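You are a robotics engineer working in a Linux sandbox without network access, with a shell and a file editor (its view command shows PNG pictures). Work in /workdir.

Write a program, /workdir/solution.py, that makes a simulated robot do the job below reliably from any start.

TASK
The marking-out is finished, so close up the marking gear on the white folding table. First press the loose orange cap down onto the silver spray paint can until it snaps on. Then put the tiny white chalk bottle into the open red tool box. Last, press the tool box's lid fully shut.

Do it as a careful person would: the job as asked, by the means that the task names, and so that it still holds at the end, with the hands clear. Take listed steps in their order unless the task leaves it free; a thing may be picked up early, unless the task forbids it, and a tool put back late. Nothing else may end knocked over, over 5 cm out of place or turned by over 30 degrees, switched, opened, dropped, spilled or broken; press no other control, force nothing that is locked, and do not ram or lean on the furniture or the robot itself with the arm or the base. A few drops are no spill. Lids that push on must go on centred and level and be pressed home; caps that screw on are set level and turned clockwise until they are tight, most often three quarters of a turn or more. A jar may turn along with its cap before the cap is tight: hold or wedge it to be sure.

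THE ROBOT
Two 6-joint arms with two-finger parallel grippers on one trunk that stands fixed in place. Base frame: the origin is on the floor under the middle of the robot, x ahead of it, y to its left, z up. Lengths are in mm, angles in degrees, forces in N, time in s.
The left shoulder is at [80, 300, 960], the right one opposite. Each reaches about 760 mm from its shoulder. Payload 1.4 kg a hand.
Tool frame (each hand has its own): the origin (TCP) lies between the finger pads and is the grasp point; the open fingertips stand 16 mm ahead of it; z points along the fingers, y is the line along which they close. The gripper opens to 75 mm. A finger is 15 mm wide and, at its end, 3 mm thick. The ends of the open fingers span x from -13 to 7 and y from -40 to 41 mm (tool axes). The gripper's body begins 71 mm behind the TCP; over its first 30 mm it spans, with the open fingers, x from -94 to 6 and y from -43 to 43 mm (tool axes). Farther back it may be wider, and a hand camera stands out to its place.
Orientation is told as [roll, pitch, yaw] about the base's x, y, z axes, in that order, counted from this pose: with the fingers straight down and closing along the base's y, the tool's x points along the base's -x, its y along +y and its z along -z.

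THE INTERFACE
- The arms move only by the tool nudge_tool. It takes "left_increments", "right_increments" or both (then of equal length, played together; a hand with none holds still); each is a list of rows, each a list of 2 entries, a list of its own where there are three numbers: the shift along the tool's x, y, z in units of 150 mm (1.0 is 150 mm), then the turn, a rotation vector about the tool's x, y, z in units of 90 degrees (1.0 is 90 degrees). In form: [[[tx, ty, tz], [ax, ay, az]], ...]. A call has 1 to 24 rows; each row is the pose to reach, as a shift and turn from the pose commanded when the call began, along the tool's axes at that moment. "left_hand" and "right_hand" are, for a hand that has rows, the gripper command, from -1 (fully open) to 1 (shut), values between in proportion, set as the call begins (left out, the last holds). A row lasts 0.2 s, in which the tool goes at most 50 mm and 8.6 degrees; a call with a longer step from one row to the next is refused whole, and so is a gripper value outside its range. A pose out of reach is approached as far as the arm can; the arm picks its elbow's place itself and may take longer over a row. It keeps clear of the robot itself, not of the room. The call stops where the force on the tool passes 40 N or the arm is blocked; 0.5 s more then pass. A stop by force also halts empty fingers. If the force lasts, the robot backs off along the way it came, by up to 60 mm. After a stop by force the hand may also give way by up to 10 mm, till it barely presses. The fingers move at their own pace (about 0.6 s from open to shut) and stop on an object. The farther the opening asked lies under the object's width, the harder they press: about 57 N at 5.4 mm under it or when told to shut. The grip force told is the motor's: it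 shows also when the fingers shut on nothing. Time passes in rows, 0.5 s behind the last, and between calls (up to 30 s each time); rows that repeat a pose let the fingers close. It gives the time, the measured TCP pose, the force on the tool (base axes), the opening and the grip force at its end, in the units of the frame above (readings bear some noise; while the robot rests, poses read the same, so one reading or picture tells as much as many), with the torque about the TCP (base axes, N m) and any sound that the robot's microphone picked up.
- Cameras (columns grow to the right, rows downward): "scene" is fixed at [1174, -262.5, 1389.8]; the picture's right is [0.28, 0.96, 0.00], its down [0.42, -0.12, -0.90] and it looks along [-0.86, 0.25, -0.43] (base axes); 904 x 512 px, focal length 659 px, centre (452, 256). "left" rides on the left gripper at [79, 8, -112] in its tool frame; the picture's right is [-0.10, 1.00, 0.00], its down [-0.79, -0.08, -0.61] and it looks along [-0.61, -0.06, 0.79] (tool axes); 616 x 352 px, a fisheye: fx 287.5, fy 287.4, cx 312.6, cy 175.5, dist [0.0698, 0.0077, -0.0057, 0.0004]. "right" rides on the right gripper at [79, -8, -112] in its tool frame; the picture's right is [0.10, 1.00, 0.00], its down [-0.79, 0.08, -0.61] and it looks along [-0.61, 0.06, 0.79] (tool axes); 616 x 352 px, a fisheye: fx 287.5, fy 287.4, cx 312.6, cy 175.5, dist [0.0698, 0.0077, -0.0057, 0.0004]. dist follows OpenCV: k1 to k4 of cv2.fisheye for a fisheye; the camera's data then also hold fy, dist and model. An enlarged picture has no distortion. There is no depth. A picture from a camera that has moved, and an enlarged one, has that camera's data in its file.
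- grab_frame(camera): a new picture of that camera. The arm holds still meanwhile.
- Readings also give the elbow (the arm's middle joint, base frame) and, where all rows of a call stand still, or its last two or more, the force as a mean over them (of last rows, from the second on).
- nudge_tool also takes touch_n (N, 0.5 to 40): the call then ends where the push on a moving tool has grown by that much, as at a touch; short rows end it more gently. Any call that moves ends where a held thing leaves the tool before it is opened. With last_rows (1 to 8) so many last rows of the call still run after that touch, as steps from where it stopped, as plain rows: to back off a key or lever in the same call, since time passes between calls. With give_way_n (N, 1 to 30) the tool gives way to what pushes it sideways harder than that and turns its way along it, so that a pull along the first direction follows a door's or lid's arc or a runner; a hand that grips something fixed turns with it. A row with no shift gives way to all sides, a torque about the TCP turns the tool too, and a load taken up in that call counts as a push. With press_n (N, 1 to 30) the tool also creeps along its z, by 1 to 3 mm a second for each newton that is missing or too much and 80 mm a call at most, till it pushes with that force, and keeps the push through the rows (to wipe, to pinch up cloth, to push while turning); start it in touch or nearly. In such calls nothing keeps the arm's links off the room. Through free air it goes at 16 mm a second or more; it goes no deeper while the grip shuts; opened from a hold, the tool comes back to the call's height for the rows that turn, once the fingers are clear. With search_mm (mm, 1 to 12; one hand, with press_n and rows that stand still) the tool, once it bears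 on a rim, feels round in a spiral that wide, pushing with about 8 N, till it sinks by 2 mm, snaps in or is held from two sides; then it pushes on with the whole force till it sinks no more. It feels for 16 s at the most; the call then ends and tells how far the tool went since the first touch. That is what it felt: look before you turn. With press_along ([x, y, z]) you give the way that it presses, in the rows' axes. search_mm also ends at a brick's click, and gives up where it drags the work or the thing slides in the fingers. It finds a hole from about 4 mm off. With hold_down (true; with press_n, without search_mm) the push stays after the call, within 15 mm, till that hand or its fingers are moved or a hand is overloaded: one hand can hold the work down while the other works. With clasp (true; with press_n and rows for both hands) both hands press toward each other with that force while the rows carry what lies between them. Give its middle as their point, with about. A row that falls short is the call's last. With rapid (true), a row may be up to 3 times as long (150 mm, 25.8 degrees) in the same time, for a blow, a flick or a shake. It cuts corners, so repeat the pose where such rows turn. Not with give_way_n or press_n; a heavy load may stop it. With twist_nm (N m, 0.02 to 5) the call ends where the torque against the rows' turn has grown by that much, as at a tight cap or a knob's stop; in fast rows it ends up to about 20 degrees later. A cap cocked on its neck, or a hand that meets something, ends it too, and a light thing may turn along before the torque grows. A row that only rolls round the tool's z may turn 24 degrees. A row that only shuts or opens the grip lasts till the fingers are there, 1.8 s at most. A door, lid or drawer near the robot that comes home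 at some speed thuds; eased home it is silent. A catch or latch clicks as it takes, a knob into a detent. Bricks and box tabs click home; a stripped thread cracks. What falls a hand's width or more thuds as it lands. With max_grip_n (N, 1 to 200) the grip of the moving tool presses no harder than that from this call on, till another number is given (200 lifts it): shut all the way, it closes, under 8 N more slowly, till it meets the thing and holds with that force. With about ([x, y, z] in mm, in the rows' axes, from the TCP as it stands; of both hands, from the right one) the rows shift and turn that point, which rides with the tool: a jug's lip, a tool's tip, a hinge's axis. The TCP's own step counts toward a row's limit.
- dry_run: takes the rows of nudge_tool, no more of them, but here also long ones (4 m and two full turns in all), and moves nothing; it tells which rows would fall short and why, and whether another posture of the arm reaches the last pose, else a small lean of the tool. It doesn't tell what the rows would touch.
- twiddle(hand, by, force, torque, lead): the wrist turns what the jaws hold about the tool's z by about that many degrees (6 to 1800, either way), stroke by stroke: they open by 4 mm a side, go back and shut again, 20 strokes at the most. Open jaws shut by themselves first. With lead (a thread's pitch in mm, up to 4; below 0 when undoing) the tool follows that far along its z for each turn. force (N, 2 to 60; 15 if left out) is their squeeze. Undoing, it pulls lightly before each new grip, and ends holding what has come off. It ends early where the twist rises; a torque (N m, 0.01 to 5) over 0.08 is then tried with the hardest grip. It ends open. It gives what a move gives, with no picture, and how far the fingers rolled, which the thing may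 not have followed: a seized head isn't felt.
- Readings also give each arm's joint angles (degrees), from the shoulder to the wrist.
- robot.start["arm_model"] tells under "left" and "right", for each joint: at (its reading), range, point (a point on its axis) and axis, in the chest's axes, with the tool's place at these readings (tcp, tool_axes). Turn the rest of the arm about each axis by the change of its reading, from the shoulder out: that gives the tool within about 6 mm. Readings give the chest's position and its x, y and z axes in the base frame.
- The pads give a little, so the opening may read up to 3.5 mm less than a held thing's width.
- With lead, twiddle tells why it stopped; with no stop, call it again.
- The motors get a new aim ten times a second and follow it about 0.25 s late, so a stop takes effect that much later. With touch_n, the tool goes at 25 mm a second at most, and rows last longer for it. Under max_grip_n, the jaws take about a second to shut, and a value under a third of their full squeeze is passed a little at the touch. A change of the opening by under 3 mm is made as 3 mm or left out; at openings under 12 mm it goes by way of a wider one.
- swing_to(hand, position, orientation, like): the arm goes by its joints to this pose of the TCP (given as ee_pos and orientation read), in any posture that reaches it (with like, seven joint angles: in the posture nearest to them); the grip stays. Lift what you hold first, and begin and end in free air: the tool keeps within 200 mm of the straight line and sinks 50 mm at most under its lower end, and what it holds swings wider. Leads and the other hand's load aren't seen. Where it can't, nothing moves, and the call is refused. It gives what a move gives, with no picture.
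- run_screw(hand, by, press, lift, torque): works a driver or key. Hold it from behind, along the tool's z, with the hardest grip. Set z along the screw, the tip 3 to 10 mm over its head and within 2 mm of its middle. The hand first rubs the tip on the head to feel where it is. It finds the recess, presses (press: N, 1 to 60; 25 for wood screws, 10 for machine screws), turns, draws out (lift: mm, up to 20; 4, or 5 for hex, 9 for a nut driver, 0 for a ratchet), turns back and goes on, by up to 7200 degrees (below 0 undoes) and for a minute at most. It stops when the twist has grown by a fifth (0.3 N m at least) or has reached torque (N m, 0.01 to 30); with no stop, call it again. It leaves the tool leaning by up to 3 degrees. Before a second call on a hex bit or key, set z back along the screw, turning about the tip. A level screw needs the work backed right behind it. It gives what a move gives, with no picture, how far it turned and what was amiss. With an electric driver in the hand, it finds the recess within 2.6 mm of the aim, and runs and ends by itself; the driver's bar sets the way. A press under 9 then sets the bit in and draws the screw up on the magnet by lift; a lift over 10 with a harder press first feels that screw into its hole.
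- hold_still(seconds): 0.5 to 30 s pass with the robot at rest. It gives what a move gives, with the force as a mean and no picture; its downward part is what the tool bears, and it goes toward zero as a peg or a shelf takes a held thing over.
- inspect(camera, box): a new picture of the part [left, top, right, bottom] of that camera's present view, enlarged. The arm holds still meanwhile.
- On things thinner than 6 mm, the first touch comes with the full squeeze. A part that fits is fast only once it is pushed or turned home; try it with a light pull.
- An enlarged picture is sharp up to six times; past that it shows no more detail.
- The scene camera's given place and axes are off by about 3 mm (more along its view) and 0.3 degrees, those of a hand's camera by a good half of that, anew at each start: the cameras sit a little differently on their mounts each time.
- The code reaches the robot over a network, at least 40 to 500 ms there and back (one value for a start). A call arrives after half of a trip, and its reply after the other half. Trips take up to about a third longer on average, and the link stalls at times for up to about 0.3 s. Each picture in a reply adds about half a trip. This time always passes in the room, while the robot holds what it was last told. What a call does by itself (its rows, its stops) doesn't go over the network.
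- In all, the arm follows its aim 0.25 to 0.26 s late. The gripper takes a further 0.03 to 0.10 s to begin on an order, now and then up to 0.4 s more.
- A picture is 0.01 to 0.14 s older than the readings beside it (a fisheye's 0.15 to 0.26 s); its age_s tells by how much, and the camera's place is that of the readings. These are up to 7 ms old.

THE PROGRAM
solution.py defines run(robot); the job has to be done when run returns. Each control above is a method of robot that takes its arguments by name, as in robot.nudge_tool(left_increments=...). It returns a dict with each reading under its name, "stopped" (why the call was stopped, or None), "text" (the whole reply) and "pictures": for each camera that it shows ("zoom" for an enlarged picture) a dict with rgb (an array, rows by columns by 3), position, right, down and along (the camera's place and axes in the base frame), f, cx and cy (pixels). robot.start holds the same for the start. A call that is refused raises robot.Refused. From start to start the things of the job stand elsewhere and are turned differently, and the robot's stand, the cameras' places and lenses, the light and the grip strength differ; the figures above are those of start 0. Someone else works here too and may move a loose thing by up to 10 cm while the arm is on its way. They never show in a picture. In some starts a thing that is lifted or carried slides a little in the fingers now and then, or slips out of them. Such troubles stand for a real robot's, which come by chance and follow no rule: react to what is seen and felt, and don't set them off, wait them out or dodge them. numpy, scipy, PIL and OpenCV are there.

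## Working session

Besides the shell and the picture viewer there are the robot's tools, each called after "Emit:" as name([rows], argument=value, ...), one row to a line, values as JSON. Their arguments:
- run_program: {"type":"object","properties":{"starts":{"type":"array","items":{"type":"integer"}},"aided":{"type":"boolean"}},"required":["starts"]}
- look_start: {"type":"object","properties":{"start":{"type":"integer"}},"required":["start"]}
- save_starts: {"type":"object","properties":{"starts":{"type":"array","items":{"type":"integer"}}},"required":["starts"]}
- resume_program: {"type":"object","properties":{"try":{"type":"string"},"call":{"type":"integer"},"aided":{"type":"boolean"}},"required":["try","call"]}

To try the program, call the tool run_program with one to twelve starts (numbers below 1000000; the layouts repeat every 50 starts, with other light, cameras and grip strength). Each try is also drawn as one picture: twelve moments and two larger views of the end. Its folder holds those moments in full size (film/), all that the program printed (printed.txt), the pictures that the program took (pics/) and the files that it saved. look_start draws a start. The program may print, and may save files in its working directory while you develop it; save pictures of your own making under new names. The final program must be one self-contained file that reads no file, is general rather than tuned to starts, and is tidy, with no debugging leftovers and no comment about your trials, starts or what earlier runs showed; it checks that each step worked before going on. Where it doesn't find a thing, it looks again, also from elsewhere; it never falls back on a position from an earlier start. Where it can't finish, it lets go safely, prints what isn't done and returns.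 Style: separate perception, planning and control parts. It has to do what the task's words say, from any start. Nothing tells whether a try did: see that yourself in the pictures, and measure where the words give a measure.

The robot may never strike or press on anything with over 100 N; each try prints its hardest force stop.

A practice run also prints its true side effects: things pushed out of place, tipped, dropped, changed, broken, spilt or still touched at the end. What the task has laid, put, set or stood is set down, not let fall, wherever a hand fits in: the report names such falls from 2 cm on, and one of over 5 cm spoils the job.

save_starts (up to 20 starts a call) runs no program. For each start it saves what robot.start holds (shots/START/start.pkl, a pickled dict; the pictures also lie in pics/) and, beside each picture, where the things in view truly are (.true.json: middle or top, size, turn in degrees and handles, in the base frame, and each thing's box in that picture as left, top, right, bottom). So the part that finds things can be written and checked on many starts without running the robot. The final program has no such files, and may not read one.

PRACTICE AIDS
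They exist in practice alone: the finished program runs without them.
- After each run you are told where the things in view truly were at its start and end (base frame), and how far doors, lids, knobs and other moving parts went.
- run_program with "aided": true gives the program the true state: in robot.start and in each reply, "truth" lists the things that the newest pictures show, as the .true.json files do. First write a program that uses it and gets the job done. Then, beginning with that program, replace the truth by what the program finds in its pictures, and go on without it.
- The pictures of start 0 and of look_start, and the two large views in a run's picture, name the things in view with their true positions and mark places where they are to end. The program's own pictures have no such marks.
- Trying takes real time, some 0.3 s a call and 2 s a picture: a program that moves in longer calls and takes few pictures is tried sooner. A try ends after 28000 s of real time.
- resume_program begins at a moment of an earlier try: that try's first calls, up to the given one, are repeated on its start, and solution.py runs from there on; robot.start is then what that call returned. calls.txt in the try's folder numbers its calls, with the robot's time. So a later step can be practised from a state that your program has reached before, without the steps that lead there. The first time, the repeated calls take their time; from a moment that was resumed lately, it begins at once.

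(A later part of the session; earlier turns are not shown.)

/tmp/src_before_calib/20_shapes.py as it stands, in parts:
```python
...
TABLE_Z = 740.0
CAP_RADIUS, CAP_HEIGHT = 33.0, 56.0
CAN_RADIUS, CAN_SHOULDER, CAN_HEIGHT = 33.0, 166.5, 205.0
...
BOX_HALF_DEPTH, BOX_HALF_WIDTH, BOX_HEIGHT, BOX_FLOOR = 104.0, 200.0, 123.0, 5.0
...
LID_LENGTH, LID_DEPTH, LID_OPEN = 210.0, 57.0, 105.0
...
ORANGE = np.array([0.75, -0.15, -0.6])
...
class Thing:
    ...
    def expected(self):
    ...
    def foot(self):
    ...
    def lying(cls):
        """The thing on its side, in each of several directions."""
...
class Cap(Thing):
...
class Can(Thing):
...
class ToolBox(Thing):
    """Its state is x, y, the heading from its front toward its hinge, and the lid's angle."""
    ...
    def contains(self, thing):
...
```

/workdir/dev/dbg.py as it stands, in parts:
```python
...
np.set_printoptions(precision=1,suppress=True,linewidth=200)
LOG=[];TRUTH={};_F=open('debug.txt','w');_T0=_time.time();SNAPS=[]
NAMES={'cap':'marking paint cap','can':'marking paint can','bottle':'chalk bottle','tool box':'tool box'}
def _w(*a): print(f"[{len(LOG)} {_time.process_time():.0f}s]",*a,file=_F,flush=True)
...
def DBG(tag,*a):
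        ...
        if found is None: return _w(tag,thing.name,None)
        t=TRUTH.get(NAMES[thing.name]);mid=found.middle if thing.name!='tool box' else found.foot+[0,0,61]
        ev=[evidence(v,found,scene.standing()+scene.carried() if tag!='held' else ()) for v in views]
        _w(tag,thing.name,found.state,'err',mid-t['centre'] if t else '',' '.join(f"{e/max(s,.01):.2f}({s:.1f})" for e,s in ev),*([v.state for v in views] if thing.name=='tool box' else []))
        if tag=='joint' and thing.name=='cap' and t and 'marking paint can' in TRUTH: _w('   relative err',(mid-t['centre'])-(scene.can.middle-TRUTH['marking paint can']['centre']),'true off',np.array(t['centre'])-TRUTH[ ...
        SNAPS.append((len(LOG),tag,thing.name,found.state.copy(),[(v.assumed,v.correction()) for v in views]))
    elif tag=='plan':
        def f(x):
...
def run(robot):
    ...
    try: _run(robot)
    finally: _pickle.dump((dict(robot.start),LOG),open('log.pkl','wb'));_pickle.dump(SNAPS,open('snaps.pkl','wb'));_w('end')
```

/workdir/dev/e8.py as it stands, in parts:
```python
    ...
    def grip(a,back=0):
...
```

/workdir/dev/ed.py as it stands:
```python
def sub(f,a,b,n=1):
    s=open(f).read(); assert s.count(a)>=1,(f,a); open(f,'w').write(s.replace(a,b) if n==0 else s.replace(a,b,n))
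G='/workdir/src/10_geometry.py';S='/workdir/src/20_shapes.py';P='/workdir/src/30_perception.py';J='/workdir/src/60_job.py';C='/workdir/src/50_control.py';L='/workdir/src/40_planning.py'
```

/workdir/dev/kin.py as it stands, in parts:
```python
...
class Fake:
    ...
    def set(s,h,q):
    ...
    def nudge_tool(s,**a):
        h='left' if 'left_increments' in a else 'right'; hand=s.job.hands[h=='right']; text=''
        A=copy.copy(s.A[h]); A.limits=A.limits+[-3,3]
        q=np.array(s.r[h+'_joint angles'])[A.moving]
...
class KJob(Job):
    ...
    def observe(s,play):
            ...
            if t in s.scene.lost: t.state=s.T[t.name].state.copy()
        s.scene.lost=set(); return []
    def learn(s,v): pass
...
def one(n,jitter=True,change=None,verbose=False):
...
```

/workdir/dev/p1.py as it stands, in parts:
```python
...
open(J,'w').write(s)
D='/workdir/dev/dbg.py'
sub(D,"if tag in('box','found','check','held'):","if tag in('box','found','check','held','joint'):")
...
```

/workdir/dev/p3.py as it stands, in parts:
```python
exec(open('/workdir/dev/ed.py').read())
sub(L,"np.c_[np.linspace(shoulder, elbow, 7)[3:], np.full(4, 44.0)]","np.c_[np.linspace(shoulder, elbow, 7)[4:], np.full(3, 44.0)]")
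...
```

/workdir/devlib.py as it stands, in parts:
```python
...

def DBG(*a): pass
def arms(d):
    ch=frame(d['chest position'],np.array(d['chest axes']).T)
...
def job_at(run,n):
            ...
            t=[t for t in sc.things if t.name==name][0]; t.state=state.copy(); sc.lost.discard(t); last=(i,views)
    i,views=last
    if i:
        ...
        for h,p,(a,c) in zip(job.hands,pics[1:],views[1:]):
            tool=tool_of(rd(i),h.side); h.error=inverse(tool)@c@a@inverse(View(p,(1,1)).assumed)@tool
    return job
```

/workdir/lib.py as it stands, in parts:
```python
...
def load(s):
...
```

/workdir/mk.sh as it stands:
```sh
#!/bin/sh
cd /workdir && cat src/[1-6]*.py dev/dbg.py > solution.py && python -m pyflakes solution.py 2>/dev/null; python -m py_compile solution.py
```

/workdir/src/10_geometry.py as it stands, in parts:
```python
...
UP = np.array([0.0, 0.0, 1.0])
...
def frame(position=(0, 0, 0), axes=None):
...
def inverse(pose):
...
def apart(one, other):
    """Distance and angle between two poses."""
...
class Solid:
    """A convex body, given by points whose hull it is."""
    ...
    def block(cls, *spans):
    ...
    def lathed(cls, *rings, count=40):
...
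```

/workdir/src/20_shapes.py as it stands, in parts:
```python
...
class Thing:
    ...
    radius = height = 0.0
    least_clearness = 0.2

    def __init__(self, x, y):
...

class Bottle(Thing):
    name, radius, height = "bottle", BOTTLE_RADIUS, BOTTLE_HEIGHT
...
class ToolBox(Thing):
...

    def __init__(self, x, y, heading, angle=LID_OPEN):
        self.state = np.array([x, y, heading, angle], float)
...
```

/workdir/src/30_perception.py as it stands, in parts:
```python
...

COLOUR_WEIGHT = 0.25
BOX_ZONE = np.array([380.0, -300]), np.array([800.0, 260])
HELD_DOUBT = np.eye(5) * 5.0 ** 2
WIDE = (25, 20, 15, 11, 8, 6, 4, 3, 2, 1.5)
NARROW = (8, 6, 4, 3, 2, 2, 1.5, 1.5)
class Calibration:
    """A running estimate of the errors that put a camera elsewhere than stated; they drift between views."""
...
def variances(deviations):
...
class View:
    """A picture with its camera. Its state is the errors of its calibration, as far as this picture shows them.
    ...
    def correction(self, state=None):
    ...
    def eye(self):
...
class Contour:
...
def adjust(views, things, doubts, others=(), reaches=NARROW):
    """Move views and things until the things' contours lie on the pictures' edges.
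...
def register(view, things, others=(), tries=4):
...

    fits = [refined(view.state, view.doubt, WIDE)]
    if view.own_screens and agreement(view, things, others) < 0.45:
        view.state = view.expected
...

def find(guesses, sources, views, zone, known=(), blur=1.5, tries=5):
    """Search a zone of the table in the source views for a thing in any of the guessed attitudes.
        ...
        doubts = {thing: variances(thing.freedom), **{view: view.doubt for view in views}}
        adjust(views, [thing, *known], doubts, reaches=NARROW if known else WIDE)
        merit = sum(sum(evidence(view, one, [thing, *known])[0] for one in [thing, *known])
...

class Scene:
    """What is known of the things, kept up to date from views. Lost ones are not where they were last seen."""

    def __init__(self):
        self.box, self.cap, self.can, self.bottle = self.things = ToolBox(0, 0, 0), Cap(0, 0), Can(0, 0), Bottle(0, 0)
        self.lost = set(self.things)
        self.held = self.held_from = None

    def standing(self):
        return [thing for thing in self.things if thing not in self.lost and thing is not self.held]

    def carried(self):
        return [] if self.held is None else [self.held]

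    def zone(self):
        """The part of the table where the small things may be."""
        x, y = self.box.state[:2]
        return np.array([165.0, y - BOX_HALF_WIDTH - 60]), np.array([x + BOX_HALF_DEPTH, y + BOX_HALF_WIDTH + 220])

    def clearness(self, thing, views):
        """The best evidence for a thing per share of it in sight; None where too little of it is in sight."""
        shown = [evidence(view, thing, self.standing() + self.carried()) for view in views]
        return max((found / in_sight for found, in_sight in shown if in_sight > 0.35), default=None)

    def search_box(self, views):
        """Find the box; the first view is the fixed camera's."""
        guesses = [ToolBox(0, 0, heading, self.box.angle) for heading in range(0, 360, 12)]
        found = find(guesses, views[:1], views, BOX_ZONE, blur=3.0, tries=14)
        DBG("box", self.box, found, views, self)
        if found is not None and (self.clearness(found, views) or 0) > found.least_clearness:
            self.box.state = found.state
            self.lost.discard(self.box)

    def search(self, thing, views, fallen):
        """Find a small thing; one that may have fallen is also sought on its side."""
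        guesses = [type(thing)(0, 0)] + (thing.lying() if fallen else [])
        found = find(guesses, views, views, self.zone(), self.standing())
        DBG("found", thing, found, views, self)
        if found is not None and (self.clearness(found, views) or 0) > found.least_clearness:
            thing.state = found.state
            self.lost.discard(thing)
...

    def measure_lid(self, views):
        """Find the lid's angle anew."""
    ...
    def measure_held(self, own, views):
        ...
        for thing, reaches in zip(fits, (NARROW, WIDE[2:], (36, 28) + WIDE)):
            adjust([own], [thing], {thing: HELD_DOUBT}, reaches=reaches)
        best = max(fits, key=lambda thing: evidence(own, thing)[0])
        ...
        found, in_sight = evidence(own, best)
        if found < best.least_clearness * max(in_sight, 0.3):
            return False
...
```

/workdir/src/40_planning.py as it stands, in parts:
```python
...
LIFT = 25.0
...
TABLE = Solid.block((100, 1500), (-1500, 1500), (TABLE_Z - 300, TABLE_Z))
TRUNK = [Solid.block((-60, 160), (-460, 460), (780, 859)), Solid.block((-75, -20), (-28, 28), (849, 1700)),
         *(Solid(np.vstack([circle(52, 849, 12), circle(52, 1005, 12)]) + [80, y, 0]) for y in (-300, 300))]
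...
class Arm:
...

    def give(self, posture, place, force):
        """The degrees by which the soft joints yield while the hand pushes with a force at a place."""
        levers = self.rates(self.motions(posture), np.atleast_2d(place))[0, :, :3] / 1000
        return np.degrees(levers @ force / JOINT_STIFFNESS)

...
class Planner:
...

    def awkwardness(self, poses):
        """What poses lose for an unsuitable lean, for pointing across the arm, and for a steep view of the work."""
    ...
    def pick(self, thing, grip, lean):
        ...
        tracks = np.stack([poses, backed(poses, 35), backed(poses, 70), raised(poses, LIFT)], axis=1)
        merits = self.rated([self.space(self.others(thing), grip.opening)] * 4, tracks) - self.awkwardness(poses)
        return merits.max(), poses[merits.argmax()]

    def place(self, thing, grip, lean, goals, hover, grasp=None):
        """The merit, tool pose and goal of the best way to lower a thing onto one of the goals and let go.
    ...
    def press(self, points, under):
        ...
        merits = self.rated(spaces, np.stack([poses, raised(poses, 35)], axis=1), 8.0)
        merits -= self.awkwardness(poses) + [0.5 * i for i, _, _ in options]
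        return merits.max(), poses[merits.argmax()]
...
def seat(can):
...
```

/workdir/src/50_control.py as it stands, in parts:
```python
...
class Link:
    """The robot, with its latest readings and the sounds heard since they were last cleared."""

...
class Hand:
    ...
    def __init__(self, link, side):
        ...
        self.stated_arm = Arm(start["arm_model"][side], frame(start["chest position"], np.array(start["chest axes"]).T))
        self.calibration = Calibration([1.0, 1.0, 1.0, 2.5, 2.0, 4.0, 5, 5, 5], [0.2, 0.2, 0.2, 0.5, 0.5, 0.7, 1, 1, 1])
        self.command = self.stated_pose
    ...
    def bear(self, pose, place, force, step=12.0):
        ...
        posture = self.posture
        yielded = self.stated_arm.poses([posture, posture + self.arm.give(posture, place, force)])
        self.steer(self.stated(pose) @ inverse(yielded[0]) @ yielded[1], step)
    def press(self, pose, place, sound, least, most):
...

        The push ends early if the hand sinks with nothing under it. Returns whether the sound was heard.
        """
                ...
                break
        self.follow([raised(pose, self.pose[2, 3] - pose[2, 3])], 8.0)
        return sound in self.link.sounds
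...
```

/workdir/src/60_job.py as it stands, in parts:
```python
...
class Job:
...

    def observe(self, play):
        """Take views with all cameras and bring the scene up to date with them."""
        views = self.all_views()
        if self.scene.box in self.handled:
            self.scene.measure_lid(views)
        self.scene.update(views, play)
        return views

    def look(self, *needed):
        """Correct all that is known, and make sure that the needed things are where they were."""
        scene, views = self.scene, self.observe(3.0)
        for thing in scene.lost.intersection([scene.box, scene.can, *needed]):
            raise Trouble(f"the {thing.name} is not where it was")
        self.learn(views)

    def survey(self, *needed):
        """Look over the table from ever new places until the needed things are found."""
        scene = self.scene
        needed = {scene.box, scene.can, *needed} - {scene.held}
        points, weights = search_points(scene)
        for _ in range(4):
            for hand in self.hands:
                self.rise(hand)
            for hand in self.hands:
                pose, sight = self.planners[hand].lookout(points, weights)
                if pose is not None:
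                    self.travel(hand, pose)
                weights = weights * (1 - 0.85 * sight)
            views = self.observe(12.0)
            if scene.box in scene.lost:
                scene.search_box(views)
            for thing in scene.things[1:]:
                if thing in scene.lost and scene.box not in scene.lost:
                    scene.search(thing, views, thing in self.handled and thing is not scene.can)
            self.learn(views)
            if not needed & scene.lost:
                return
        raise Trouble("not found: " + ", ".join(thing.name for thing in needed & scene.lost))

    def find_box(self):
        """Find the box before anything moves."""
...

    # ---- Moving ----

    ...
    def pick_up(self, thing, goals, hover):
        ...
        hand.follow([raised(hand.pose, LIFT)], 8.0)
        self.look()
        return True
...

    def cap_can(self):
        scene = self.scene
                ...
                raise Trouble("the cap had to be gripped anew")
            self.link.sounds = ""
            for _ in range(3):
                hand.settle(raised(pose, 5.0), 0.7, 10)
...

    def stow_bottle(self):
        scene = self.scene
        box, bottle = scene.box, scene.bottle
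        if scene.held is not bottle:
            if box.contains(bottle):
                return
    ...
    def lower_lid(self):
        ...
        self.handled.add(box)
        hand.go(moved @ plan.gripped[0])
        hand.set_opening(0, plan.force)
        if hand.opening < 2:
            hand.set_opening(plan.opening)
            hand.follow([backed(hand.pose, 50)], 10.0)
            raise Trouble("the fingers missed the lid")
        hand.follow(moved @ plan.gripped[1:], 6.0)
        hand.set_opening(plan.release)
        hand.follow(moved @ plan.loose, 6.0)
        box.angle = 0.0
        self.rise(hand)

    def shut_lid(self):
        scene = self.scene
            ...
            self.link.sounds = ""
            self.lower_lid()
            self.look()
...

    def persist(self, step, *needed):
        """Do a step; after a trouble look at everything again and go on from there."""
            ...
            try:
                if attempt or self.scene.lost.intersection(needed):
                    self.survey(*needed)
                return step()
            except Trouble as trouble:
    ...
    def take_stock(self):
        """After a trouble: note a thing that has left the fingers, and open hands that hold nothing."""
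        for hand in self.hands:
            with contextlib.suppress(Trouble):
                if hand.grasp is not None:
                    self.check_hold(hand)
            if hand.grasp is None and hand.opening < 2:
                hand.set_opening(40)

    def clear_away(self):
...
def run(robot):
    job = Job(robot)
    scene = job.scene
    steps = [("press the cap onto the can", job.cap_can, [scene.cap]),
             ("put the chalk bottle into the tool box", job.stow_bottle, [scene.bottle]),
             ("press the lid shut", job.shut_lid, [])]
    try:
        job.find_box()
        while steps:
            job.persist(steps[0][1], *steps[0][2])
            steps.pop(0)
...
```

```bash
cd /workdir; python - <<'E'
exec(open('/workdir/dev/ed.py').read())
sub(C,"4.0, 5, 5, 5], [0.2","4.0, 8, 8, 8], [0.2")
# capped can
sub(S,'''class Bottle(Thing):''','''class CappedCan(Can):
    height = CAN_SHOULDER + CAP_HEIGHT
    marks = [Can.marks[0], (0, Solid.lathed((CAP_RADIUS, CAN_SHOULDER), (CAP_RADIUS, height), count=60), ORANGE),
             *Can.marks[-2:]]
    patches = [(link, points + CAN_SHOULDER * UP, test) for link, points, test in Cap.patches]
    hulls = [(0, Solid.lathed((CAN_RADIUS + 0.5, 0), (CAN_RADIUS + 0.5, height), count=16))]


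class Bottle(Thing):''')
s=open(P).read(); a=s.index('class Scene:'); b=s.index('    def measure_lid')
s=s[:a]+'''class Scene:
    """What is known of the things, kept up to date from views. Lost ones are not where they were last seen."""

    def __init__(self):
        self.box, self.cap, self.can, self.bottle = self.things = ToolBox(0, 0, 0), Cap(0, 0), Can(0, 0), Bottle(0, 0)
        self.lost = set(self.things)
        self.held = self.held_from = None

    def join_cap_and_can(self):
        self.can = CappedCan(*self.can.foot[:2])
        self.things = self.box, self.can, self.bottle

    def standing(self):
        return [thing for thing in self.things if thing not in self.lost and thing is not self.held]

    def carried(self):
        return [] if self.held is None else [self.held]

    def zone(self):
        """The part of the table where the small things may be."""
        x, y = self.box.state[:2]
        return np.array([165.0, y - BOX_HALF_WIDTH - 60]), np.array([x + BOX_HALF_DEPTH, y + BOX_HALF_WIDTH + 220])

    def sightings(self, thing, views):
        """For each view the evidence for a thing, and the share of it that should be in sight."""
        return np.array([evidence(view, thing, self.standing() + self.carried()) for view in views])

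    def accept(self, thing, found, views):
        """Take over what a search has found, if the views together bear it out."""
        DBG("found", thing, found, views, self)
        shown, in_sight = self.sightings(found, views).sum(axis=0) if found else (0, 0)
        if shown > LEAST_CLEARNESS * max(in_sight, 0.5):
            thing.state = found.state
            self.lost.discard(thing)

    def search(self, thing, views, guesses, zone):
        """Search a zone for a lost thing in any of the guessed attitudes. The first view is the fixed camera's."""
        if thing is self.box:
            guesses = [ToolBox(0, 0, heading, thing.angle) for heading in range(0, 360, 12)]
            self.accept(thing, find(guesses, views[:1], views, BOX_ZONE, self.standing(), 3.0, 14), views)
        else:
            self.accept(thing, find(guesses, views, views, zone, self.standing()), views)
        if thing not in self.lost:
            self.align(views, 5.0)

    def doubts(self, views, play):
        """Freedom for the views, and of about play mm for the standing things."""
        return {**{thing: variances(thing.freedom * play / 15) for thing in self.standing()},
                **{view: view.doubt for view in views}}

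    def align(self, views, play):
        """Fit the views to the standing things, and then both together."""
        for view in views if self.standing() else ():
            register(view, self.standing(), self.carried())
        if self.standing():
            adjust(views, self.standing(), self.doubts(views, play), self.carried())

    def update(self, views, play):
        """Align new views. A thing that one of them fails to show in its place is sought anew nearby.

        Returns the things that have moved or are lost.
        """
        places = {thing: thing.foot for thing in self.standing()}
        self.align(views, play)
        for thing, place in places.items():
            DBG("check", thing, thing, views, self)
            shown, in_sight = self.sightings(thing, views).T
            if np.any((in_sight > 0.5) & (shown < 0.5 * LEAST_CLEARNESS * in_sight)):
                self.lost.add(thing)
                for view in views:
                    view.state = view.expected.copy()
                self.align(views, 0.0)
                self.search(thing, views, [thing], (place[:2] - 120, place[:2] + 120))
        return [thing for thing, place in places.items() if thing in self.lost or np.linalg.norm(thing.foot - place) > 12]

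'''+s[b:]
open(P,'w').write(s)
sub(P,"COLOUR_WEIGHT = 0.25\n","COLOUR_WEIGHT = 0.25\nLEAST_CLEARNESS = 0.28  # evidence for a thing, per share of it in sight\n")
sub(P,"if found < best.least_clearness * max(in_sight, 0.3):","if found < LEAST_CLEARNESS * max(in_sight, 0.3):")
sub(S,"    least_clearness = 0.2\n","")
sub(P,'''    fits = [refined(view.state, view.doubt, WIDE)]
''','''    fits = [refined(view.state.copy(), view.doubt, WIDE)]
''')
# planning
sub(L,"Solid.block((-60, 160), (-460, 460), (780, 859))","Solid.block((-60, 168), (-460, 460), (772, 867))")
sub(L,'''    def give(self, posture, place, force):
        """The degrees by which the soft joints yield while the hand pushes with a force at a place."""
        levers = self.rates(self.motions(posture), np.atleast_2d(place))[0, :, :3] / 1000
''','''    def give(self, postures, places, force):
        """The degrees by which the soft joints yield while the hand pushes with a force at a place."""
        levers = self.rates(self.motions(postures), np.atleast_2d(places))[..., :3] / 1000
''')
sub(L,'''    def awkwardness(self, poses):''','''    def softness(self, poses):
        """What poses lose where a joint would yield too far under a push downward."""
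        postures = self.hand.arm.solve(poses)[0]
        return np.maximum(np.abs(self.hand.arm.give(postures, poses[:, :3, 3], -15 * UP)).max(axis=1) - 12, 0)

    def awkwardness(self, poses):''')
sub(L,'''        merits = self.rated([self.space(self.others(thing), grip.opening)] * 4, tracks) - self.awkwardness(poses)
        return merits.max(), poses[merits.argmax()], options''','''        merits = self.rated([self.space(self.others(thing), grip.opening)] * 4, tracks) - self.awkwardness(poses)
        if hover == CAP_HOVER:
            merits -= self.softness(poses)
        return merits.max(), poses[merits.argmax()], options''')
sub(L,"merits -= self.awkwardness(poses) + [0.5 * i","merits -= self.awkwardness(poses) + self.softness(poses) + [0.5 * i")
# control
sub(C,"posture + self.arm.give(posture, place, force)])","posture + self.arm.give(posture, place, force)[0]])")
s=open(C).read(); a=s.index('        The push ends early'); b=s.index('        self.follow([raised(pose, self.pose')
s=s[:a]+'''        The push ends early if the arm stops, or sinks with nothing under it. Returns whether the sound was heard.
        """
        aim = pose.copy()
        with contextlib.suppress(Trouble):
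            for force in np.arange(2.0, most + 1, 3.0):
                self.bear(aim, place, -force * UP)
                aim[:2, 3] += 0.7 * (pose[:2, 3] - self.pose[:2, 3])
                DBG("press", force, self.pose[:3, 3] - pose[:3, 3], self.link.sounds)
                if (sound in self.link.sounds and force >= least) or self.pose[2, 3] < pose[2, 3] - 9:
                    break
'''+s[b:]
open(C,'w').write(s)
# job
s=open(J).read()
a=s.index('    def observe(self'); b=s.index('    # ---- Moving')
s=s[:a]+'''    def observe(self, play):
        """Take views with all cameras and bring the scene up to date. Returns them, and the things that moved."""
        views = self.all_views()
        if self.scene.box in self.handled:
            self.scene.measure_lid(views)
        return views, self.scene.update(views, play)

    def look(self):
        """Correct all that is known, and make sure that the things are where they were."""
        views, moved = self.observe(2.0)
        self.learn(views)
        if moved:
            raise Trouble(f"the {moved[0].name} is not where it was")

    def survey(self, *needed):
        """Look over the table from ever new places until the box, the can and the needed things are found."""
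        scene = self.scene
        points, weights = search_points(scene)
        for _ in range(4):
            for hand in self.hands:
                self.rise(hand)
            for hand in self.hands:
                pose, sight = self.planners[hand].lookout(points, weights)
                if pose is not None:
                    self.travel(hand, pose)
                weights = weights * (1 - 0.85 * sight)
            views, _ = self.observe(6.0)
            for thing in scene.things:
                if thing in scene.lost:
                    fallen = thing.lying() if thing in self.handled and thing in (scene.cap, scene.bottle) else []
                    scene.search(thing, views, [type(thing)(0, 0), *fallen], scene.zone())
            self.learn(views)
            missing = scene.lost.intersection([scene.box, scene.can, *needed])
            if not missing:
                return
        raise Trouble("not found: " + ", ".join(thing.name for thing in missing))

    def need(self, thing):
        if self.scene.lost.intersection([self.scene.box, self.scene.can, thing]):
            self.survey(thing)

    def find_box(self):
        """Find the box before anything moves."""
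        scene, pictures = self.scene, self.link.robot.start["pictures"]
        views = [self.fixed_view(pictures["scene"]), *(self.hand_view(hand, pictures[hand.side]) for hand in self.hands)]
        for _ in range(3):
            scene.search(scene.box, views, [], BOX_ZONE)
            if scene.box not in scene.lost:
                return self.learn(views)
        raise Trouble("not found: tool box")

'''+s[b:]
a=s.index('    def cap_can(self'); b=s.index('    def stow_bottle')
s=s[:a]+'''    def seat_cap(self):
        """Centre the held cap over the can, press it down and let go of it."""
        scene, hand = self.scene, self.carrier
        pose = self.bring(scene.can, [seat(scene.can)], CAP_HOVER)
        if pose is None:
            self.set_down(cap_spots(scene, self.cap_home, False))
            raise Trouble("the cap had to be gripped anew")
        for _ in range(3):
            hand.settle(raised(pose, 5.0), 0.7, 10)
            if hand.press(pose, pose[:3, 3], "snap", 0, 26):
                break
            hand.go(raised(pose, CAP_HOVER / 2))
            self.look()
            pose = self.lower(hand, pose, scene.can, inverse(scene.can.pose) @ seat(scene.can), CAP_HOVER)
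        else:
            hand.go(pose)
        self.release(hand)

    @property
    def cap_snapped(self):
        return self.link.sounds.rfind("snap") > self.link.sounds.rfind("pop")

    def cap_can(self):
        scene = self.scene
        if not self.cap_snapped:
            self.need(scene.cap)
            if self.cap_home is None:
                self.cap_home = scene.cap.foot
            if scene.held is not scene.cap and scene.cap.foot[2] > TABLE_Z + CAN_SHOULDER / 2:
                self.press_on(scene.cap, [scene.cap.foot + CAP_HEIGHT * UP], "snap", 0)
            else:
                if scene.held is not scene.cap:
                    self.fetch_cap()
                self.seat_cap()
        if not self.cap_snapped:
            raise Trouble("the cap did not snap on")
        if scene.cap in scene.things:
            scene.join_cap_and_can()
        self.look()

'''+s[b:]
open(J,'w').write(s)
import re
s=open(J).read(); s=re.sub(r'self\.look\((thing|support|can|cap)\)','self.look()',s); open(J,'w').write(s)
sub(J,'''        box, bottle = scene.box, scene.bottle
''','''        box, bottle = scene.box, scene.bottle
        self.need(bottle)
''')
sub(J,'''    def persist(self, step, *needed):''','''    def persist(self, step):''')
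sub(J,'''                if attempt or self.scene.lost.intersection(needed):
                    self.survey(*needed)
''','''                if attempt:
                    self.survey()
''')
sub(J,'''        """After a trouble: note a thing that has left the fingers, and open hands that hold nothing."""
        for hand in self.hands:
            with contextlib.suppress(Trouble):
                if hand.grasp is not None:
                    self.check_hold(hand)
            if hand.grasp is None and hand.opening < 2:
                hand.set_opening(40)
''','''        """After a trouble: note a thing that has left the fingers, and let go of a cap that is fast on the can."""
        with contextlib.suppress(Trouble):
            if self.carrier is not None:
                self.check_hold(self.carrier)
            if self.scene.held is self.scene.cap and self.cap_snapped:
                self.release(self.carrier)
''')
sub(J,'''    scene = job.scene
    steps = [("press the cap onto the can", job.cap_can, [scene.cap]),
             ("put the chalk bottle into the tool box", job.stow_bottle, [scene.bottle]),
             ("press the lid shut", job.shut_lid, [])]
''','''    steps = [("press the cap onto the can", job.cap_can),
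             ("put the chalk bottle into the tool box", job.stow_bottle),
             ("press the lid shut", job.shut_lid)]
''')
sub(J,"job.persist(steps[0][1], *steps[0][2])","job.persist(steps[0][1])")
E
grep -n "thing.put(resting)" -B6 -A3 src/60_job.py; grep -n "type(thing)(0, 0)" src/*.py
```

```text
202-        pose = self.bring(self.scene.box, goals, LIFT)
203-        if pose is None:
204-            raise Trouble(f"there is no way to set the {thing.name} down")
205-        hand.follow([raised(pose, -3.0)], 3.0)
206-        resting = pose @ hand.grasp
207-        self.release(hand)
208:        thing.put(resting)
209-        self.look()
210-
211-    def press_on(self, thing, points, sound, least):
src/40_planning.py:467:    poses = [one.pose for one in thing.lying()[::2]] if thing.on_its_side else [type(thing)(0, 0).pose]
src/60_job.py:89:                    scene.search(thing, views, [type(thing)(0, 0), *fallen], scene.zone())
```

```bash
cd /workdir; python - <<'E'
exec(open('/workdir/dev/ed.py').read())
sub(S,"def __init__(self, x, y, heading, angle=LID_OPEN):","def __init__(self, x, y, heading=0.0, angle=LID_OPEN):")
sub(P,"known=(), blur=1.5, tries=5):","known, blur=1.5, tries=5, reaches=NARROW):")
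sub(P,"reaches=NARROW if known else WIDE)","reaches=reaches)")
sub(P,"self.standing(), 3.0, 14), views)","self.standing(), 3.0, 14, WIDE), views)")
sub(J,'''        self.need(bottle)
        if scene.held is not bottle:
            if box.contains(bottle):
                return
            if not self.pick_up(bottle, box_spots(box, bottle), LIFT):
                raise Trouble("there is no way to bring the bottle into the box")
        self.set_down(box_spots(box, bottle))
        if not box.contains(bottle):
''','''        if not self.bottle_stowed:
            self.need(bottle)
        if not self.bottle_stowed:
            if scene.held is not bottle and not self.pick_up(bottle, box_spots(box, bottle), LIFT):
                raise Trouble("there is no way to bring the bottle into the box")
            self.set_down(box_spots(box, bottle))
        if not self.bottle_stowed:
''')
sub(J,'''    def stow_bottle(self):''','''    @property
    def bottle_stowed(self):
        return self.scene.held is not self.scene.bottle and self.scene.box.contains(self.scene.bottle)

    def stow_bottle(self):''')
sub(J,'''        hand.go(moved @ plan.gripped[0])
        hand.set_opening(0, plan.force)
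        if hand.opening < 2:
            hand.set_opening(plan.opening)
            hand.follow([backed(hand.pose, 50)], 10.0)
            raise Trouble("the fingers missed the lid")
        hand.follow(moved @ plan.gripped[1:], 6.0)
        hand.set_opening(plan.release)
        hand.follow(moved @ plan.loose, 6.0)
''','''        try:
            hand.go(moved @ plan.gripped[0])
            hand.set_opening(0, plan.force)
            if hand.opening < 2:
                raise hand.trouble("missed the lid")
            hand.follow(moved @ plan.gripped[1:], 6.0)
            hand.set_opening(plan.release)
            hand.follow(moved @ plan.loose, 6.0)
        except Trouble:
            hand.set_opening(plan.opening)
            hand.follow([backed(hand.pose, 50)], 6.0)
            raise
''')
sub(J,'''            self.link.sounds = ""
            self.lower_lid()''','''            self.lower_lid()''')
sub(J,'''                self.release(self.carrier)
''','''                self.release(self.carrier)
        with contextlib.suppress(Trouble):
            self.look()
''')
sub(J,"and let go of a cap that is fast on the can.","let go of a cap that is fast on the can, and look.")
sub(C,"and the sounds heard since they were last cleared.","and all the sounds heard so far.")
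sub('/workdir/dev/kin.py',"s.scene.lost=set(); return []","s.scene.lost=set(); return [],[]")
sub('/workdir/dev/dbg.py',"*([v.state for v in views] if thing.name=='tool box' else []))","*([f'{apart(v.correction()@frame(v.pivot),frame(v.pivot))[0]:.0f}/{apart(v.correction(),np.eye(4))[1]:.1f}'+('!' if v.doubt is v.calibration.first_doubt else '') for v in views] if thing.name=='tool box' else []))")
sub('/workdir/dev/dbg.py',"        t=TRUTH.get(NAMES[thing.name]);mid=found.middle if thing.name!='tool box' else found.foot+[0,0,61]","        t=TRUTH.get(NAMES[thing.name]);mid=found.middle if thing.name!='tool box' else found.foot+[0,0,61]\n        if isinstance(thing,CappedCan): mid=found.foot+[0,0,102.5]")
sub('/workdir/devlib.py',"View(p,(1,1))","bare(p)",0)
sub('/workdir/devlib.py',"def DBG(*a): pass","def DBG(*a): pass\ndef bare(p): return View(p,Calibration([1]*6,[1]*6),np.eye(4),np.array(p['position']),np.eye(6))")
sub('/workdir/dev/ov.py',"View(p,(1,1))","bare(p)")
sub('/workdir/dev/dbg.py',"SNAPS.append((len(LOG),tag,thing.name,found.state.copy(),[(v.assumed,v.correction()) for v in views]))","SNAPS.append((len(LOG),tag,thing.name,found.state.copy(),[(v.assumed,v.correction()) for v in views])); CAL[len(LOG)]=([v.state.copy() for v in views],[type(t).__name__ for t in scene.things])")
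sub('/workdir/dev/dbg.py',"SNAPS=[]","SNAPS=[];CAL={}")
sub('/workdir/dev/dbg.py',"_w('end')","_pickle.dump(CAL,open('cal.pkl','wb'));_w('end')")
s=open('/workdir/devlib.py').read(); a=s.index("    i,views=last"); s=s[:a]+'''    CAL=pickle.load(open(sorted(glob.glob(f'/workdir/runs/{run}*'))[0]+'/cal.pkl','rb')); k=max(i for i in CAL if i<=n and len(CAL[i][0])==3)
    for c,e in zip([job.fixed]+[h.calibration for h in job.hands],CAL[k][0]): c.errors=e
    if 'CappedCan' in CAL[k][1]: sc.join_cap_and_can()
    for h in job.hands: h.command=h.stated_pose
    return job
'''
open('/workdir/devlib.py','w').write(s)
E
./mk.sh; export OMP_NUM_THREADS=1; (python dev/kin.py 0 1 3 4 5 6 7 8 10 11 12 13 14 15 > /tmp/r1.txt 2>&1 & python dev/kin.py 16 17 18 19 20 21 22 23 24 25 26 27 28 29 > /tmp/r2.txt 2>&1; wait); cat /tmp/r1.txt /tmp/r2.txt | cut -c1-250
```

```text
0 8s rows 332 l10/10 r27/50 r35 r33 []
1 9s rows 334 r9/60 l12/-10 r31 r33 [] cap_can: the left hand was stopped: out of reach cap_can: the right hand was stopped: out of reach
3 8s rows 305 l24/30 r30/30 r32 r33 []
4 6s rows 281 r22/50 r14/50 r35 r33 []
5 8s rows 333 r14/30 l29/40 r33 r33 []
6 7s rows 298 r20/30 r19/50 r32 r33 []
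7 6s rows 287 r10/20 r24/50 r35 r33 []
8 9s rows 337 r24/30 l27/50 l36 r33 []
10 8s rows 288 l22/20 r30/30 r31 r33 []
11 12s rows 329 r24/30 r26/50 l36 r33 []
12 7s rows 287 r18/30 r29/40 r32 r33 []
13 6s rows 314 l24/30 l27/40 l33 r33 []
14 5s rows 286 r12/50 r20/50 r35 r33 []
15 5s rows 292 l13/30 r15/50 r31 r33 []
16 9s rows 307 l24/30 r27/50 r35 r33 []
17 10s rows 298 r24/30 r21/10 r34 r33 []
18 10s rows 335 l24/30 r19/10 l37 r33 []
19 9s rows 320 l23/30 l27/50 r34 r33 []
20 7s rows 282 r12/20 r28/40 r33 r33 []
21 10s rows 351 l24/30 r20/10 l37 r33 []
22 5s rows 320 l4/-40 r13/50 r32 r33 []
23 6s rows 333 r11/30 l16/50 r32 r33 []
24 6s rows 313 r18/30 r14/-10 r32 r33 []
25 5s rows 310 l24/40 r8/60 r36 r33 []
26 7s rows 352 l24/30 r28/40 l37 r33 []
27 6s rows 285 r19/40 r15/50 r32 r33 []
28 7s rows 290 r14/50 r27/50 r35 r33 []
29 6s rows 281 r8/60 r27/50 r35 r33 []
```

```bash
cd /workdir; cat > /tmp/t.py <<'E'
import sys; sys.path.insert(0,'/workdir/dev')
from kin import *
import traceback
T0=Hand.trouble
def tr(self,what,pose=None):
    print([f.name+':'+str(f.lineno) for f in traceback.extract_stack()[-7:-1]],self.side,self.posture,self.pose[:3,3]); return T0(self,what,pose)
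Hand.trouble=tr
j=one(1,verbose=True); print(j.hands[0].arm.limits.T,j.hands[1].arm.limits.T)
E
python /tmp/t.py
```

```text
['need:1608', 'survey:1593', 'travel:41', 'travel:1626', 'follow:1467', 'steer:1464'] left [ 5.5  2.9 89.8 84.  90.8  5.5] [ 309.8  274.1 1029.7]
['persist:1856', 'survey:1593', 'travel:41', 'travel:1626', 'follow:1467', 'steer:1464'] right [-37.7   0.5  89.   84.   93.1 -42.6] [ 243.3 -490.5 1045.7]
1 11s rows 334 r9/60 l12/-10 r31 r33 [(0.0, 1, 'l', [200, 140, 1010]), (0.0, 6, 'l', [200, 140, 1010]), (0.2, 1, 'r', [340, -140, 1060]), (0.0, 1, 'l', [200, 140, 1010]), (0.1, 14, 'r', [340, -140, 1060]), (0.0, 7, 'l', [260, 325, 1065]), (0.2, 15, 'r', [260, 139, 813]), (1.2, 15, 'r', [351, 228, 998]), (0.2, 20, 'r', [260, -325, 1065]), (0.1, 16, 'l', [205, 17, 851]), (2.0, 25, 'l', [529, 189, 811]), (0.1, 15, 'l', [260, 325, 1065]), (0.1, 16, 'r', [630, -130, 1031]), (0.0, 11, 'r', [455, -1, 973]), (0.0, 14, 'r', [260, -325, 1065])] cap_can: the left hand was stopped: out of reach cap_can: the right hand was stopped: out of reach
[[-141.  -81.   24.  -81.   19. -111.]
 [ 166.  111.  168.   81.  161.  111.]] [[-141.  -81.   24.  -81.   19. -111.]
 [ 166.  111.  168.   81.  161.  111.]]
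```

```bash
cd /workdir; sed -i 's/A.limits+\[-3,3\]/A.limits+[-6.5,6.5]/' dev/kin.py; ./mk.sh
```

```text
(no output)
```

Emit:
run_program(starts=[1,11,12,7,22,25], aided=true)

```text
start 1: the program ran to its end; ended at 354 s after 207 calls; force stops 0; side effects: tool box was pushed out of place; picture: runs/022_start1/film.png
truly, at the start (base frame, mm): marking paint can middle [352.0, 231.0, 842.0], turned -159.0 degrees; chalk bottle middle [193.0, 17.0, 777.0], turned -71.0 degrees; tool box middle [530.0, 60.0, 801.0], turned -90.0 degrees; tool box lid middle [705.0, 60.0, 957.0], turned to 105.0 degrees (shut 0.0, open 105.0); marking paint cap middle [260.0, 200.0, 768.0], turned 0.0 degrees; white screw carton middle [472.0, -415.0, 875.0], turned -4.0 degrees; delivery note middle [420.0, 440.0, 740.0], its own corners [[346.0, 281.0, 740.0], [552.0, 325.0, 740.0], [494.0, 599.0, 740.0], [288.0, 555.0, 740.0]], 100% lying open; ceiling clip box middle [364.0, -706.0, 752.0], turned 10.0 degrees; power load box middle [485.0, -665.0, 802.0], turned 8.0 degrees; travel mug lid middle [600.0, 565.0, 938.0], turned 0.0 degrees; drive pin box middle [475.0, -675.0, 760.0], turned 52.0 degrees; travel mug middle [600.0, 565.0, 833.0], turned 0.0 degrees
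truly, at the end (base frame, mm): marking paint can middle [353.0, 232.0, 842.0], turned -159.0 degrees; tool box middle [492.0, 93.0, 801.0], turned -103.0 degrees; tool box lid middle [491.0, 93.0, 907.0], turned to -0.0 degrees (shut 0.0, open 105.0); marking paint cap middle [353.0, 232.0, 933.0], turned -43.0 degrees; white screw carton middle [472.0, -415.0, 875.0], turned -4.0 degrees; delivery note middle [420.0, 440.0, 740.0], its own corners [[346.0, 281.0, 740.0], [552.0, 325.0, 740.0], [494.0, 599.0, 740.0], [288.0, 555.0, 740.0]], 100% lying open; travel mug lid middle [600.0, 565.0, 938.0], turned 0.0 degrees
truly, parts that move: tool box lid turns from 0 (shut) to 105 (open) degrees: 105 at the start, -0 to 105 on the way, -0 at the end; orange carton back flap turns from 0 (shut) to 200 (open) degrees: 118 at the start, 118 to 118 on the way, 118 at the end; site radio volume dial turns from 0 (shut) to 120 (open) degrees: 0 at the start, 0 to 0 on the way, 0 at the end; site radio tuning dial turns from 0 (shut) to 180 (open) degrees: 0 at the start, 0 to 0 on the way, 0 at the end
shut_lid: the lid is still open
shut_lid: the lid is still open

start 11: the program ran to its end; ended at 261 s after 144 calls; force stops 0; side effects: none; picture: runs/022_start11/film.png
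truly, at the start (base frame, mm): marking paint can middle [405.0, 75.0, 842.0], turned 22.0 degrees; chalk bottle middle [370.0, -79.0, 777.0], turned -36.0 degrees; tool box middle [580.0, 10.0, 801.0], turned -90.0 degrees; tool box lid middle [755.0, 10.0, 957.0], turned to 105.0 degrees (shut 0.0, open 105.0); delivery note middle [470.0, 390.0, 740.0], its own corners [[396.0, 231.0, 740.0], [602.0, 275.0, 740.0], [544.0, 549.0, 740.0], [338.0, 505.0, 740.0]], 100% lying open; marking paint cap middle [310.0, 150.0, 768.0], turned 0.0 degrees; white screw carton middle [522.0, -465.0, 875.0], turned -4.0 degrees; travel mug lid middle [650.0, 515.0, 938.0], turned 0.0 degrees; travel mug middle [650.0, 515.0, 833.0], turned 0.0 degrees
truly, at the end (base frame, mm): marking paint can middle [405.0, 75.0, 842.0], turned 22.0 degrees; tool box middle [579.0, 10.0, 801.0], turned -90.0 degrees; tool box lid middle [578.0, 10.0, 907.0], turned to -0.0 degrees (shut 0.0, open 105.0); marking paint cap middle [405.0, 75.0, 933.0], turned -14.0 degrees; white screw carton middle [522.0, -465.0, 875.0], turned -4.0 degrees; delivery note middle [470.0, 390.0, 740.0], its own corners [[396.0, 231.0, 740.0], [602.0, 275.0, 740.0], [544.0, 549.0, 740.0], [338.0, 505.0, 740.0]], 100% lying open
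truly, parts that move: tool box lid turns from 0 (shut) to 105 (open) degrees: 105 at the start, -0 to 105 on the way, -0 at the end; site radio volume dial turns from 0 (shut) to 120 (open) degrees: 0 at the start, 0 to 0 on the way, 0 at the end; site radio tuning dial turns from 0 (shut) to 180 (open) degrees: 0 at the start, 0 to 0 on the way, 0 at the end; orange carton back flap turns from 0 (shut) to 200 (open) degrees: 118 at the start, 118 to 118 on the way, 118 at the end

start 12: the program ran to its end; ended at 236 s after 142 calls; force stops 0; side effects: none; picture: runs/022_start12/film.png
truly, at the start (base frame, mm): marking paint can middle [367.0, 106.0, 842.0], turned -96.0 degrees; chalk bottle middle [331.0, 22.0, 777.0], turned 167.0 degrees; tool box middle [530.0, -40.0, 801.0], turned -90.0 degrees; tool box lid middle [705.0, -40.0, 957.0], turned to 105.0 degrees (shut 0.0, open 105.0); delivery note middle [420.0, 340.0, 740.0], its own corners [[346.0, 181.0, 740.0], [552.0, 225.0, 740.0], [494.0, 499.0, 740.0], [288.0, 455.0, 740.0]], 100% lying open; marking paint cap middle [260.0, 100.0, 768.0], turned 0.0 degrees; travel mug lid middle [600.0, 465.0, 938.0], turned 0.0 degrees; travel mug middle [600.0, 465.0, 833.0], turned 0.0 degrees; white screw carton middle [472.0, -515.0, 875.0], turned -4.0 degrees; anchor box middle [810.0, 220.0, 777.0], turned -12.0 degrees; orange carton back flap middle [744.0, -490.0, 918.0], turned to 118.0 degrees (shut 0.0, open 200.0)
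truly, at the end (base frame, mm): marking paint can middle [367.0, 106.0, 842.0], turned -96.0 degrees; tool box middle [529.0, -39.0, 801.0], turned -90.0 degrees; tool box lid middle [528.0, -39.0, 907.0], turned to -0.0 degrees (shut 0.0, open 105.0); marking paint cap middle [367.0, 106.0, 933.0], turned -44.0 degrees; white screw carton middle [472.0, -515.0, 875.0], turned -4.0 degrees; delivery note middle [420.0, 340.0, 740.0], its own corners [[346.0, 181.0, 740.0], [552.0, 225.0, 740.0], [494.0, 499.0, 740.0], [288.0, 455.0, 740.0]], 100% lying open; travel mug lid middle [600.0, 465.0, 938.0], turned 0.0 degrees; travel mug middle [600.0, 465.0, 833.0], turned 0.0 degrees
truly, parts that move: tool box lid turns from 0 (shut) to 105 (open) degrees: 105 at the start, -0 to 105 on the way, -0 at the end; orange carton back flap turns from 0 (shut) to 200 (open) degrees: 118 at the start, 118 to 118 on the way, 118 at the end; site radio volume dial turns from 0 (shut) to 120 (open) degrees: 0 at the start, 0 to 0 on the way, 0 at the end

start 7: the program ran to its end; ended at 367 s after 189 calls; force stops 0; side effects: none; picture: runs/022_start7/film.png
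truly, at the start (base frame, mm): marking paint can middle [357.0, 84.0, 842.0], turned -7.0 degrees; chalk bottle middle [274.0, -35.0, 777.0], turned 82.0 degrees; tool box middle [596.0, -33.0, 801.0], turned -89.0 degrees; tool box lid middle [771.0, -31.0, 957.0], turned to 105.0 degrees (shut 0.0, open 105.0); delivery note middle [420.0, 340.0, 740.0], its own corners [[346.0, 181.0, 740.0], [552.0, 225.0, 740.0], [494.0, 499.0, 740.0], [288.0, 455.0, 740.0]], 100% lying open; travel mug lid middle [600.0, 465.0, 938.0], turned 0.0 degrees; travel mug middle [600.0, 465.0, 833.0], turned 0.0 degrees; marking paint cap middle [260.0, 100.0, 768.0], turned 0.0 degrees; white screw carton middle [472.0, -515.0, 875.0], turned -4.0 degrees; site radio volume dial middle [814.0, -217.0, 838.0], turned to 0.0 degrees (shut 0.0, open 120.0); anchor box middle [810.0, 220.0, 777.0], turned -12.0 degrees; folding plan table middle [578.0, 667.0, 370.0], turned 0.0 degrees; orange carton back flap middle [744.0, -490.0, 918.0], turned to 118.0 degrees (shut 0.0, open 200.0)
truly, at the end (base frame, mm): marking paint can middle [357.0, 84.0, 842.0], turned -8.0 degrees; tool box middle [583.0, -32.0, 801.0], turned -93.0 degrees; tool box lid middle [582.0, -32.0, 907.0], turned to -0.0 degrees (shut 0.0, open 105.0); marking paint cap middle [357.0, 84.0, 933.0], turned -30.0 degrees; white screw carton middle [472.0, -515.0, 875.0], turned -4.0 degrees; delivery note middle [420.0, 340.0, 740.0], its own corners [[346.0, 181.0, 740.0], [552.0, 225.0, 740.0], [494.0, 499.0, 740.0], [288.0, 455.0, 740.0]], 100% lying open; travel mug lid middle [600.0, 465.0, 938.0], turned 0.0 degrees; travel mug middle [600.0, 465.0, 833.0], turned 0.0 degrees
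truly, parts that move: tool box lid turns from 0 (shut) to 105 (open) degrees: 105 at the start, -0 to 105 on the way, -0 at the end; site radio volume dial turns from 0 (shut) to 120 (open) degrees: 0 at the start, 0 to 0 on the way, 0 at the end; orange carton back flap turns from 0 (shut) to 200 (open) degrees: 118 at the start, 118 to 118 on the way, 118 at the end; site radio tuning dial turns from 0 (shut) to 180 (open) degrees: 0 at the start, 0 to 0 on the way, 0 at the end
stow_bottle: the right hand was stopped: out of reach
stow_bottle: the right hand was stopped: out of reach

start 22: the program ran to its end; ended at 324 s after 179 calls; force stops 0; side effects: none; picture: runs/022_start22/film.png
truly, at the start (base frame, mm): marking paint can middle [352.0, 74.0, 842.0], turned -149.0 degrees; chalk bottle middle [391.0, -23.0, 777.0], turned 111.0 degrees; tool box middle [530.0, -40.0, 801.0], turned -90.0 degrees; tool box lid middle [705.0, -40.0, 957.0], turned to 105.0 degrees (shut 0.0, open 105.0); delivery note middle [420.0, 340.0, 740.0], its own corners [[346.0, 181.0, 740.0], [552.0, 225.0, 740.0], [494.0, 499.0, 740.0], [288.0, 455.0, 740.0]], 100% lying open; screw box middle [412.0, -460.0, 775.0], turned -4.0 degrees; marking paint cap middle [260.0, 100.0, 768.0], turned 0.0 degrees; travel mug lid middle [600.0, 465.0, 938.0], turned 0.0 degrees; travel mug middle [600.0, 465.0, 833.0], turned 0.0 degrees; screw box middle [530.0, -460.0, 775.0], turned -4.0 degrees; white screw carton middle [472.0, -515.0, 875.0], turned -4.0 degrees; site radio volume dial middle [814.0, -217.0, 838.0], turned to 0.0 degrees (shut 0.0, open 120.0); anchor box middle [810.0, 220.0, 777.0], turned -12.0 degrees; orange carton back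 flap middle [744.0, -490.0, 918.0], turned to 118.0 degrees (shut 0.0, open 200.0); folding plan table middle [578.0, 667.0, 370.0], turned 0.0 degrees
truly, at the end (base frame, mm): marking paint can middle [352.0, 73.0, 842.0], turned -147.0 degrees; tool box middle [530.0, -40.0, 801.0], turned -90.0 degrees; tool box lid middle [529.0, -40.0, 907.0], turned to -0.0 degrees (shut 0.0, open 105.0); marking paint cap middle [352.0, 73.0, 933.0], turned 0.0 degrees; screw box middle [412.0, -460.0, 775.0], turned -4.0 degrees; white screw carton middle [472.0, -515.0, 875.0], turned -4.0 degrees; delivery note middle [420.0, 340.0, 740.0], its own corners [[346.0, 181.0, 740.0], [552.0, 225.0, 740.0], [494.0, 499.0, 740.0], [288.0, 455.0, 740.0]], 100% lying open; travel mug lid middle [600.0, 465.0, 938.0], turned 0.0 degrees; screw box middle [530.0, -460.0, 775.0], turned -4.0 degrees; travel mug middle [600.0, 465.0, 833.0], turned 0.0 degrees
truly, parts that move: tool box lid turns from 0 (shut) to 105 (open) degrees: 105 at the start, -0 to 105 on the way, -0 at the end; site radio volume dial turns from 0 (shut) to 120 (open) degrees: 0 at the start, 0 to 0 on the way, 0 at the end; orange carton back flap turns from 0 (shut) to 200 (open) degrees: 118 at the start, 118 to 118 on the way, 118 at the end; site radio tuning dial turns from 0 (shut) to 180 (open) degrees: 0 at the start, 0 to 0 on the way, 0 at the end
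stow_bottle: the right hand is held up by something
shut_lid: the bottle is not where it was

start 25: the program ran to its end; ended at 219 s after 142 calls; force stops 0; side effects: none; picture: runs/022_start25/film.png
truly, at the start (base frame, mm): marking paint can middle [378.0, -86.0, 842.0], turned 84.0 degrees; chalk bottle middle [455.0, -121.0, 777.0], turned -171.0 degrees; tool box middle [630.0, -140.0, 801.0], turned -90.0 degrees; tool box lid middle [805.0, -140.0, 957.0], turned to 105.0 degrees (shut 0.0, open 105.0); delivery note middle [520.0, 240.0, 740.0], its own corners [[446.0, 81.0, 740.0], [652.0, 125.0, 740.0], [594.0, 399.0, 740.0], [388.0, 355.0, 740.0]], 100% lying open; travel mug lid middle [700.0, 365.0, 938.0], turned 0.0 degrees; travel mug middle [700.0, 365.0, 833.0], turned 0.0 degrees; marking paint cap middle [360.0, 0.0, 768.0], turned 0.0 degrees; white screw carton middle [572.0, -615.0, 875.0], turned -4.0 degrees; folding plan table middle [678.0, 567.0, 370.0], turned 0.0 degrees
truly, at the end (base frame, mm): marking paint can middle [378.0, -86.0, 842.0], turned 84.0 degrees; tool box middle [630.0, -140.0, 801.0], turned -90.0 degrees; tool box lid middle [629.0, -140.0, 907.0], turned to -0.0 degrees (shut 0.0, open 105.0); marking paint cap middle [378.0, -86.0, 933.0], turned 32.0 degrees; delivery note middle [520.0, 240.0, 740.0], its own corners [[446.0, 81.0, 740.0], [652.0, 125.0, 740.0], [594.0, 399.0, 740.0], [388.0, 355.0, 740.0]], 100% lying open
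truly, parts that move: tool box lid turns from 0 (shut) to 105 (open) degrees: 105 at the start, -0 to 105 on the way, -0 at the end; site radio volume dial turns from 0 (shut) to 120 (open) degrees: 0 at the start, 0 to 0 on the way, 0 at the end; site radio tuning dial turns from 0 (shut) to 180 (open) degrees: 0 at the start, 0 to 0 on the way, 0 at the end; orange carton back flap turns from 0 (shut) to 200 (open) degrees: 118 at the start, 118 to 118 on the way, 118 at the end
```

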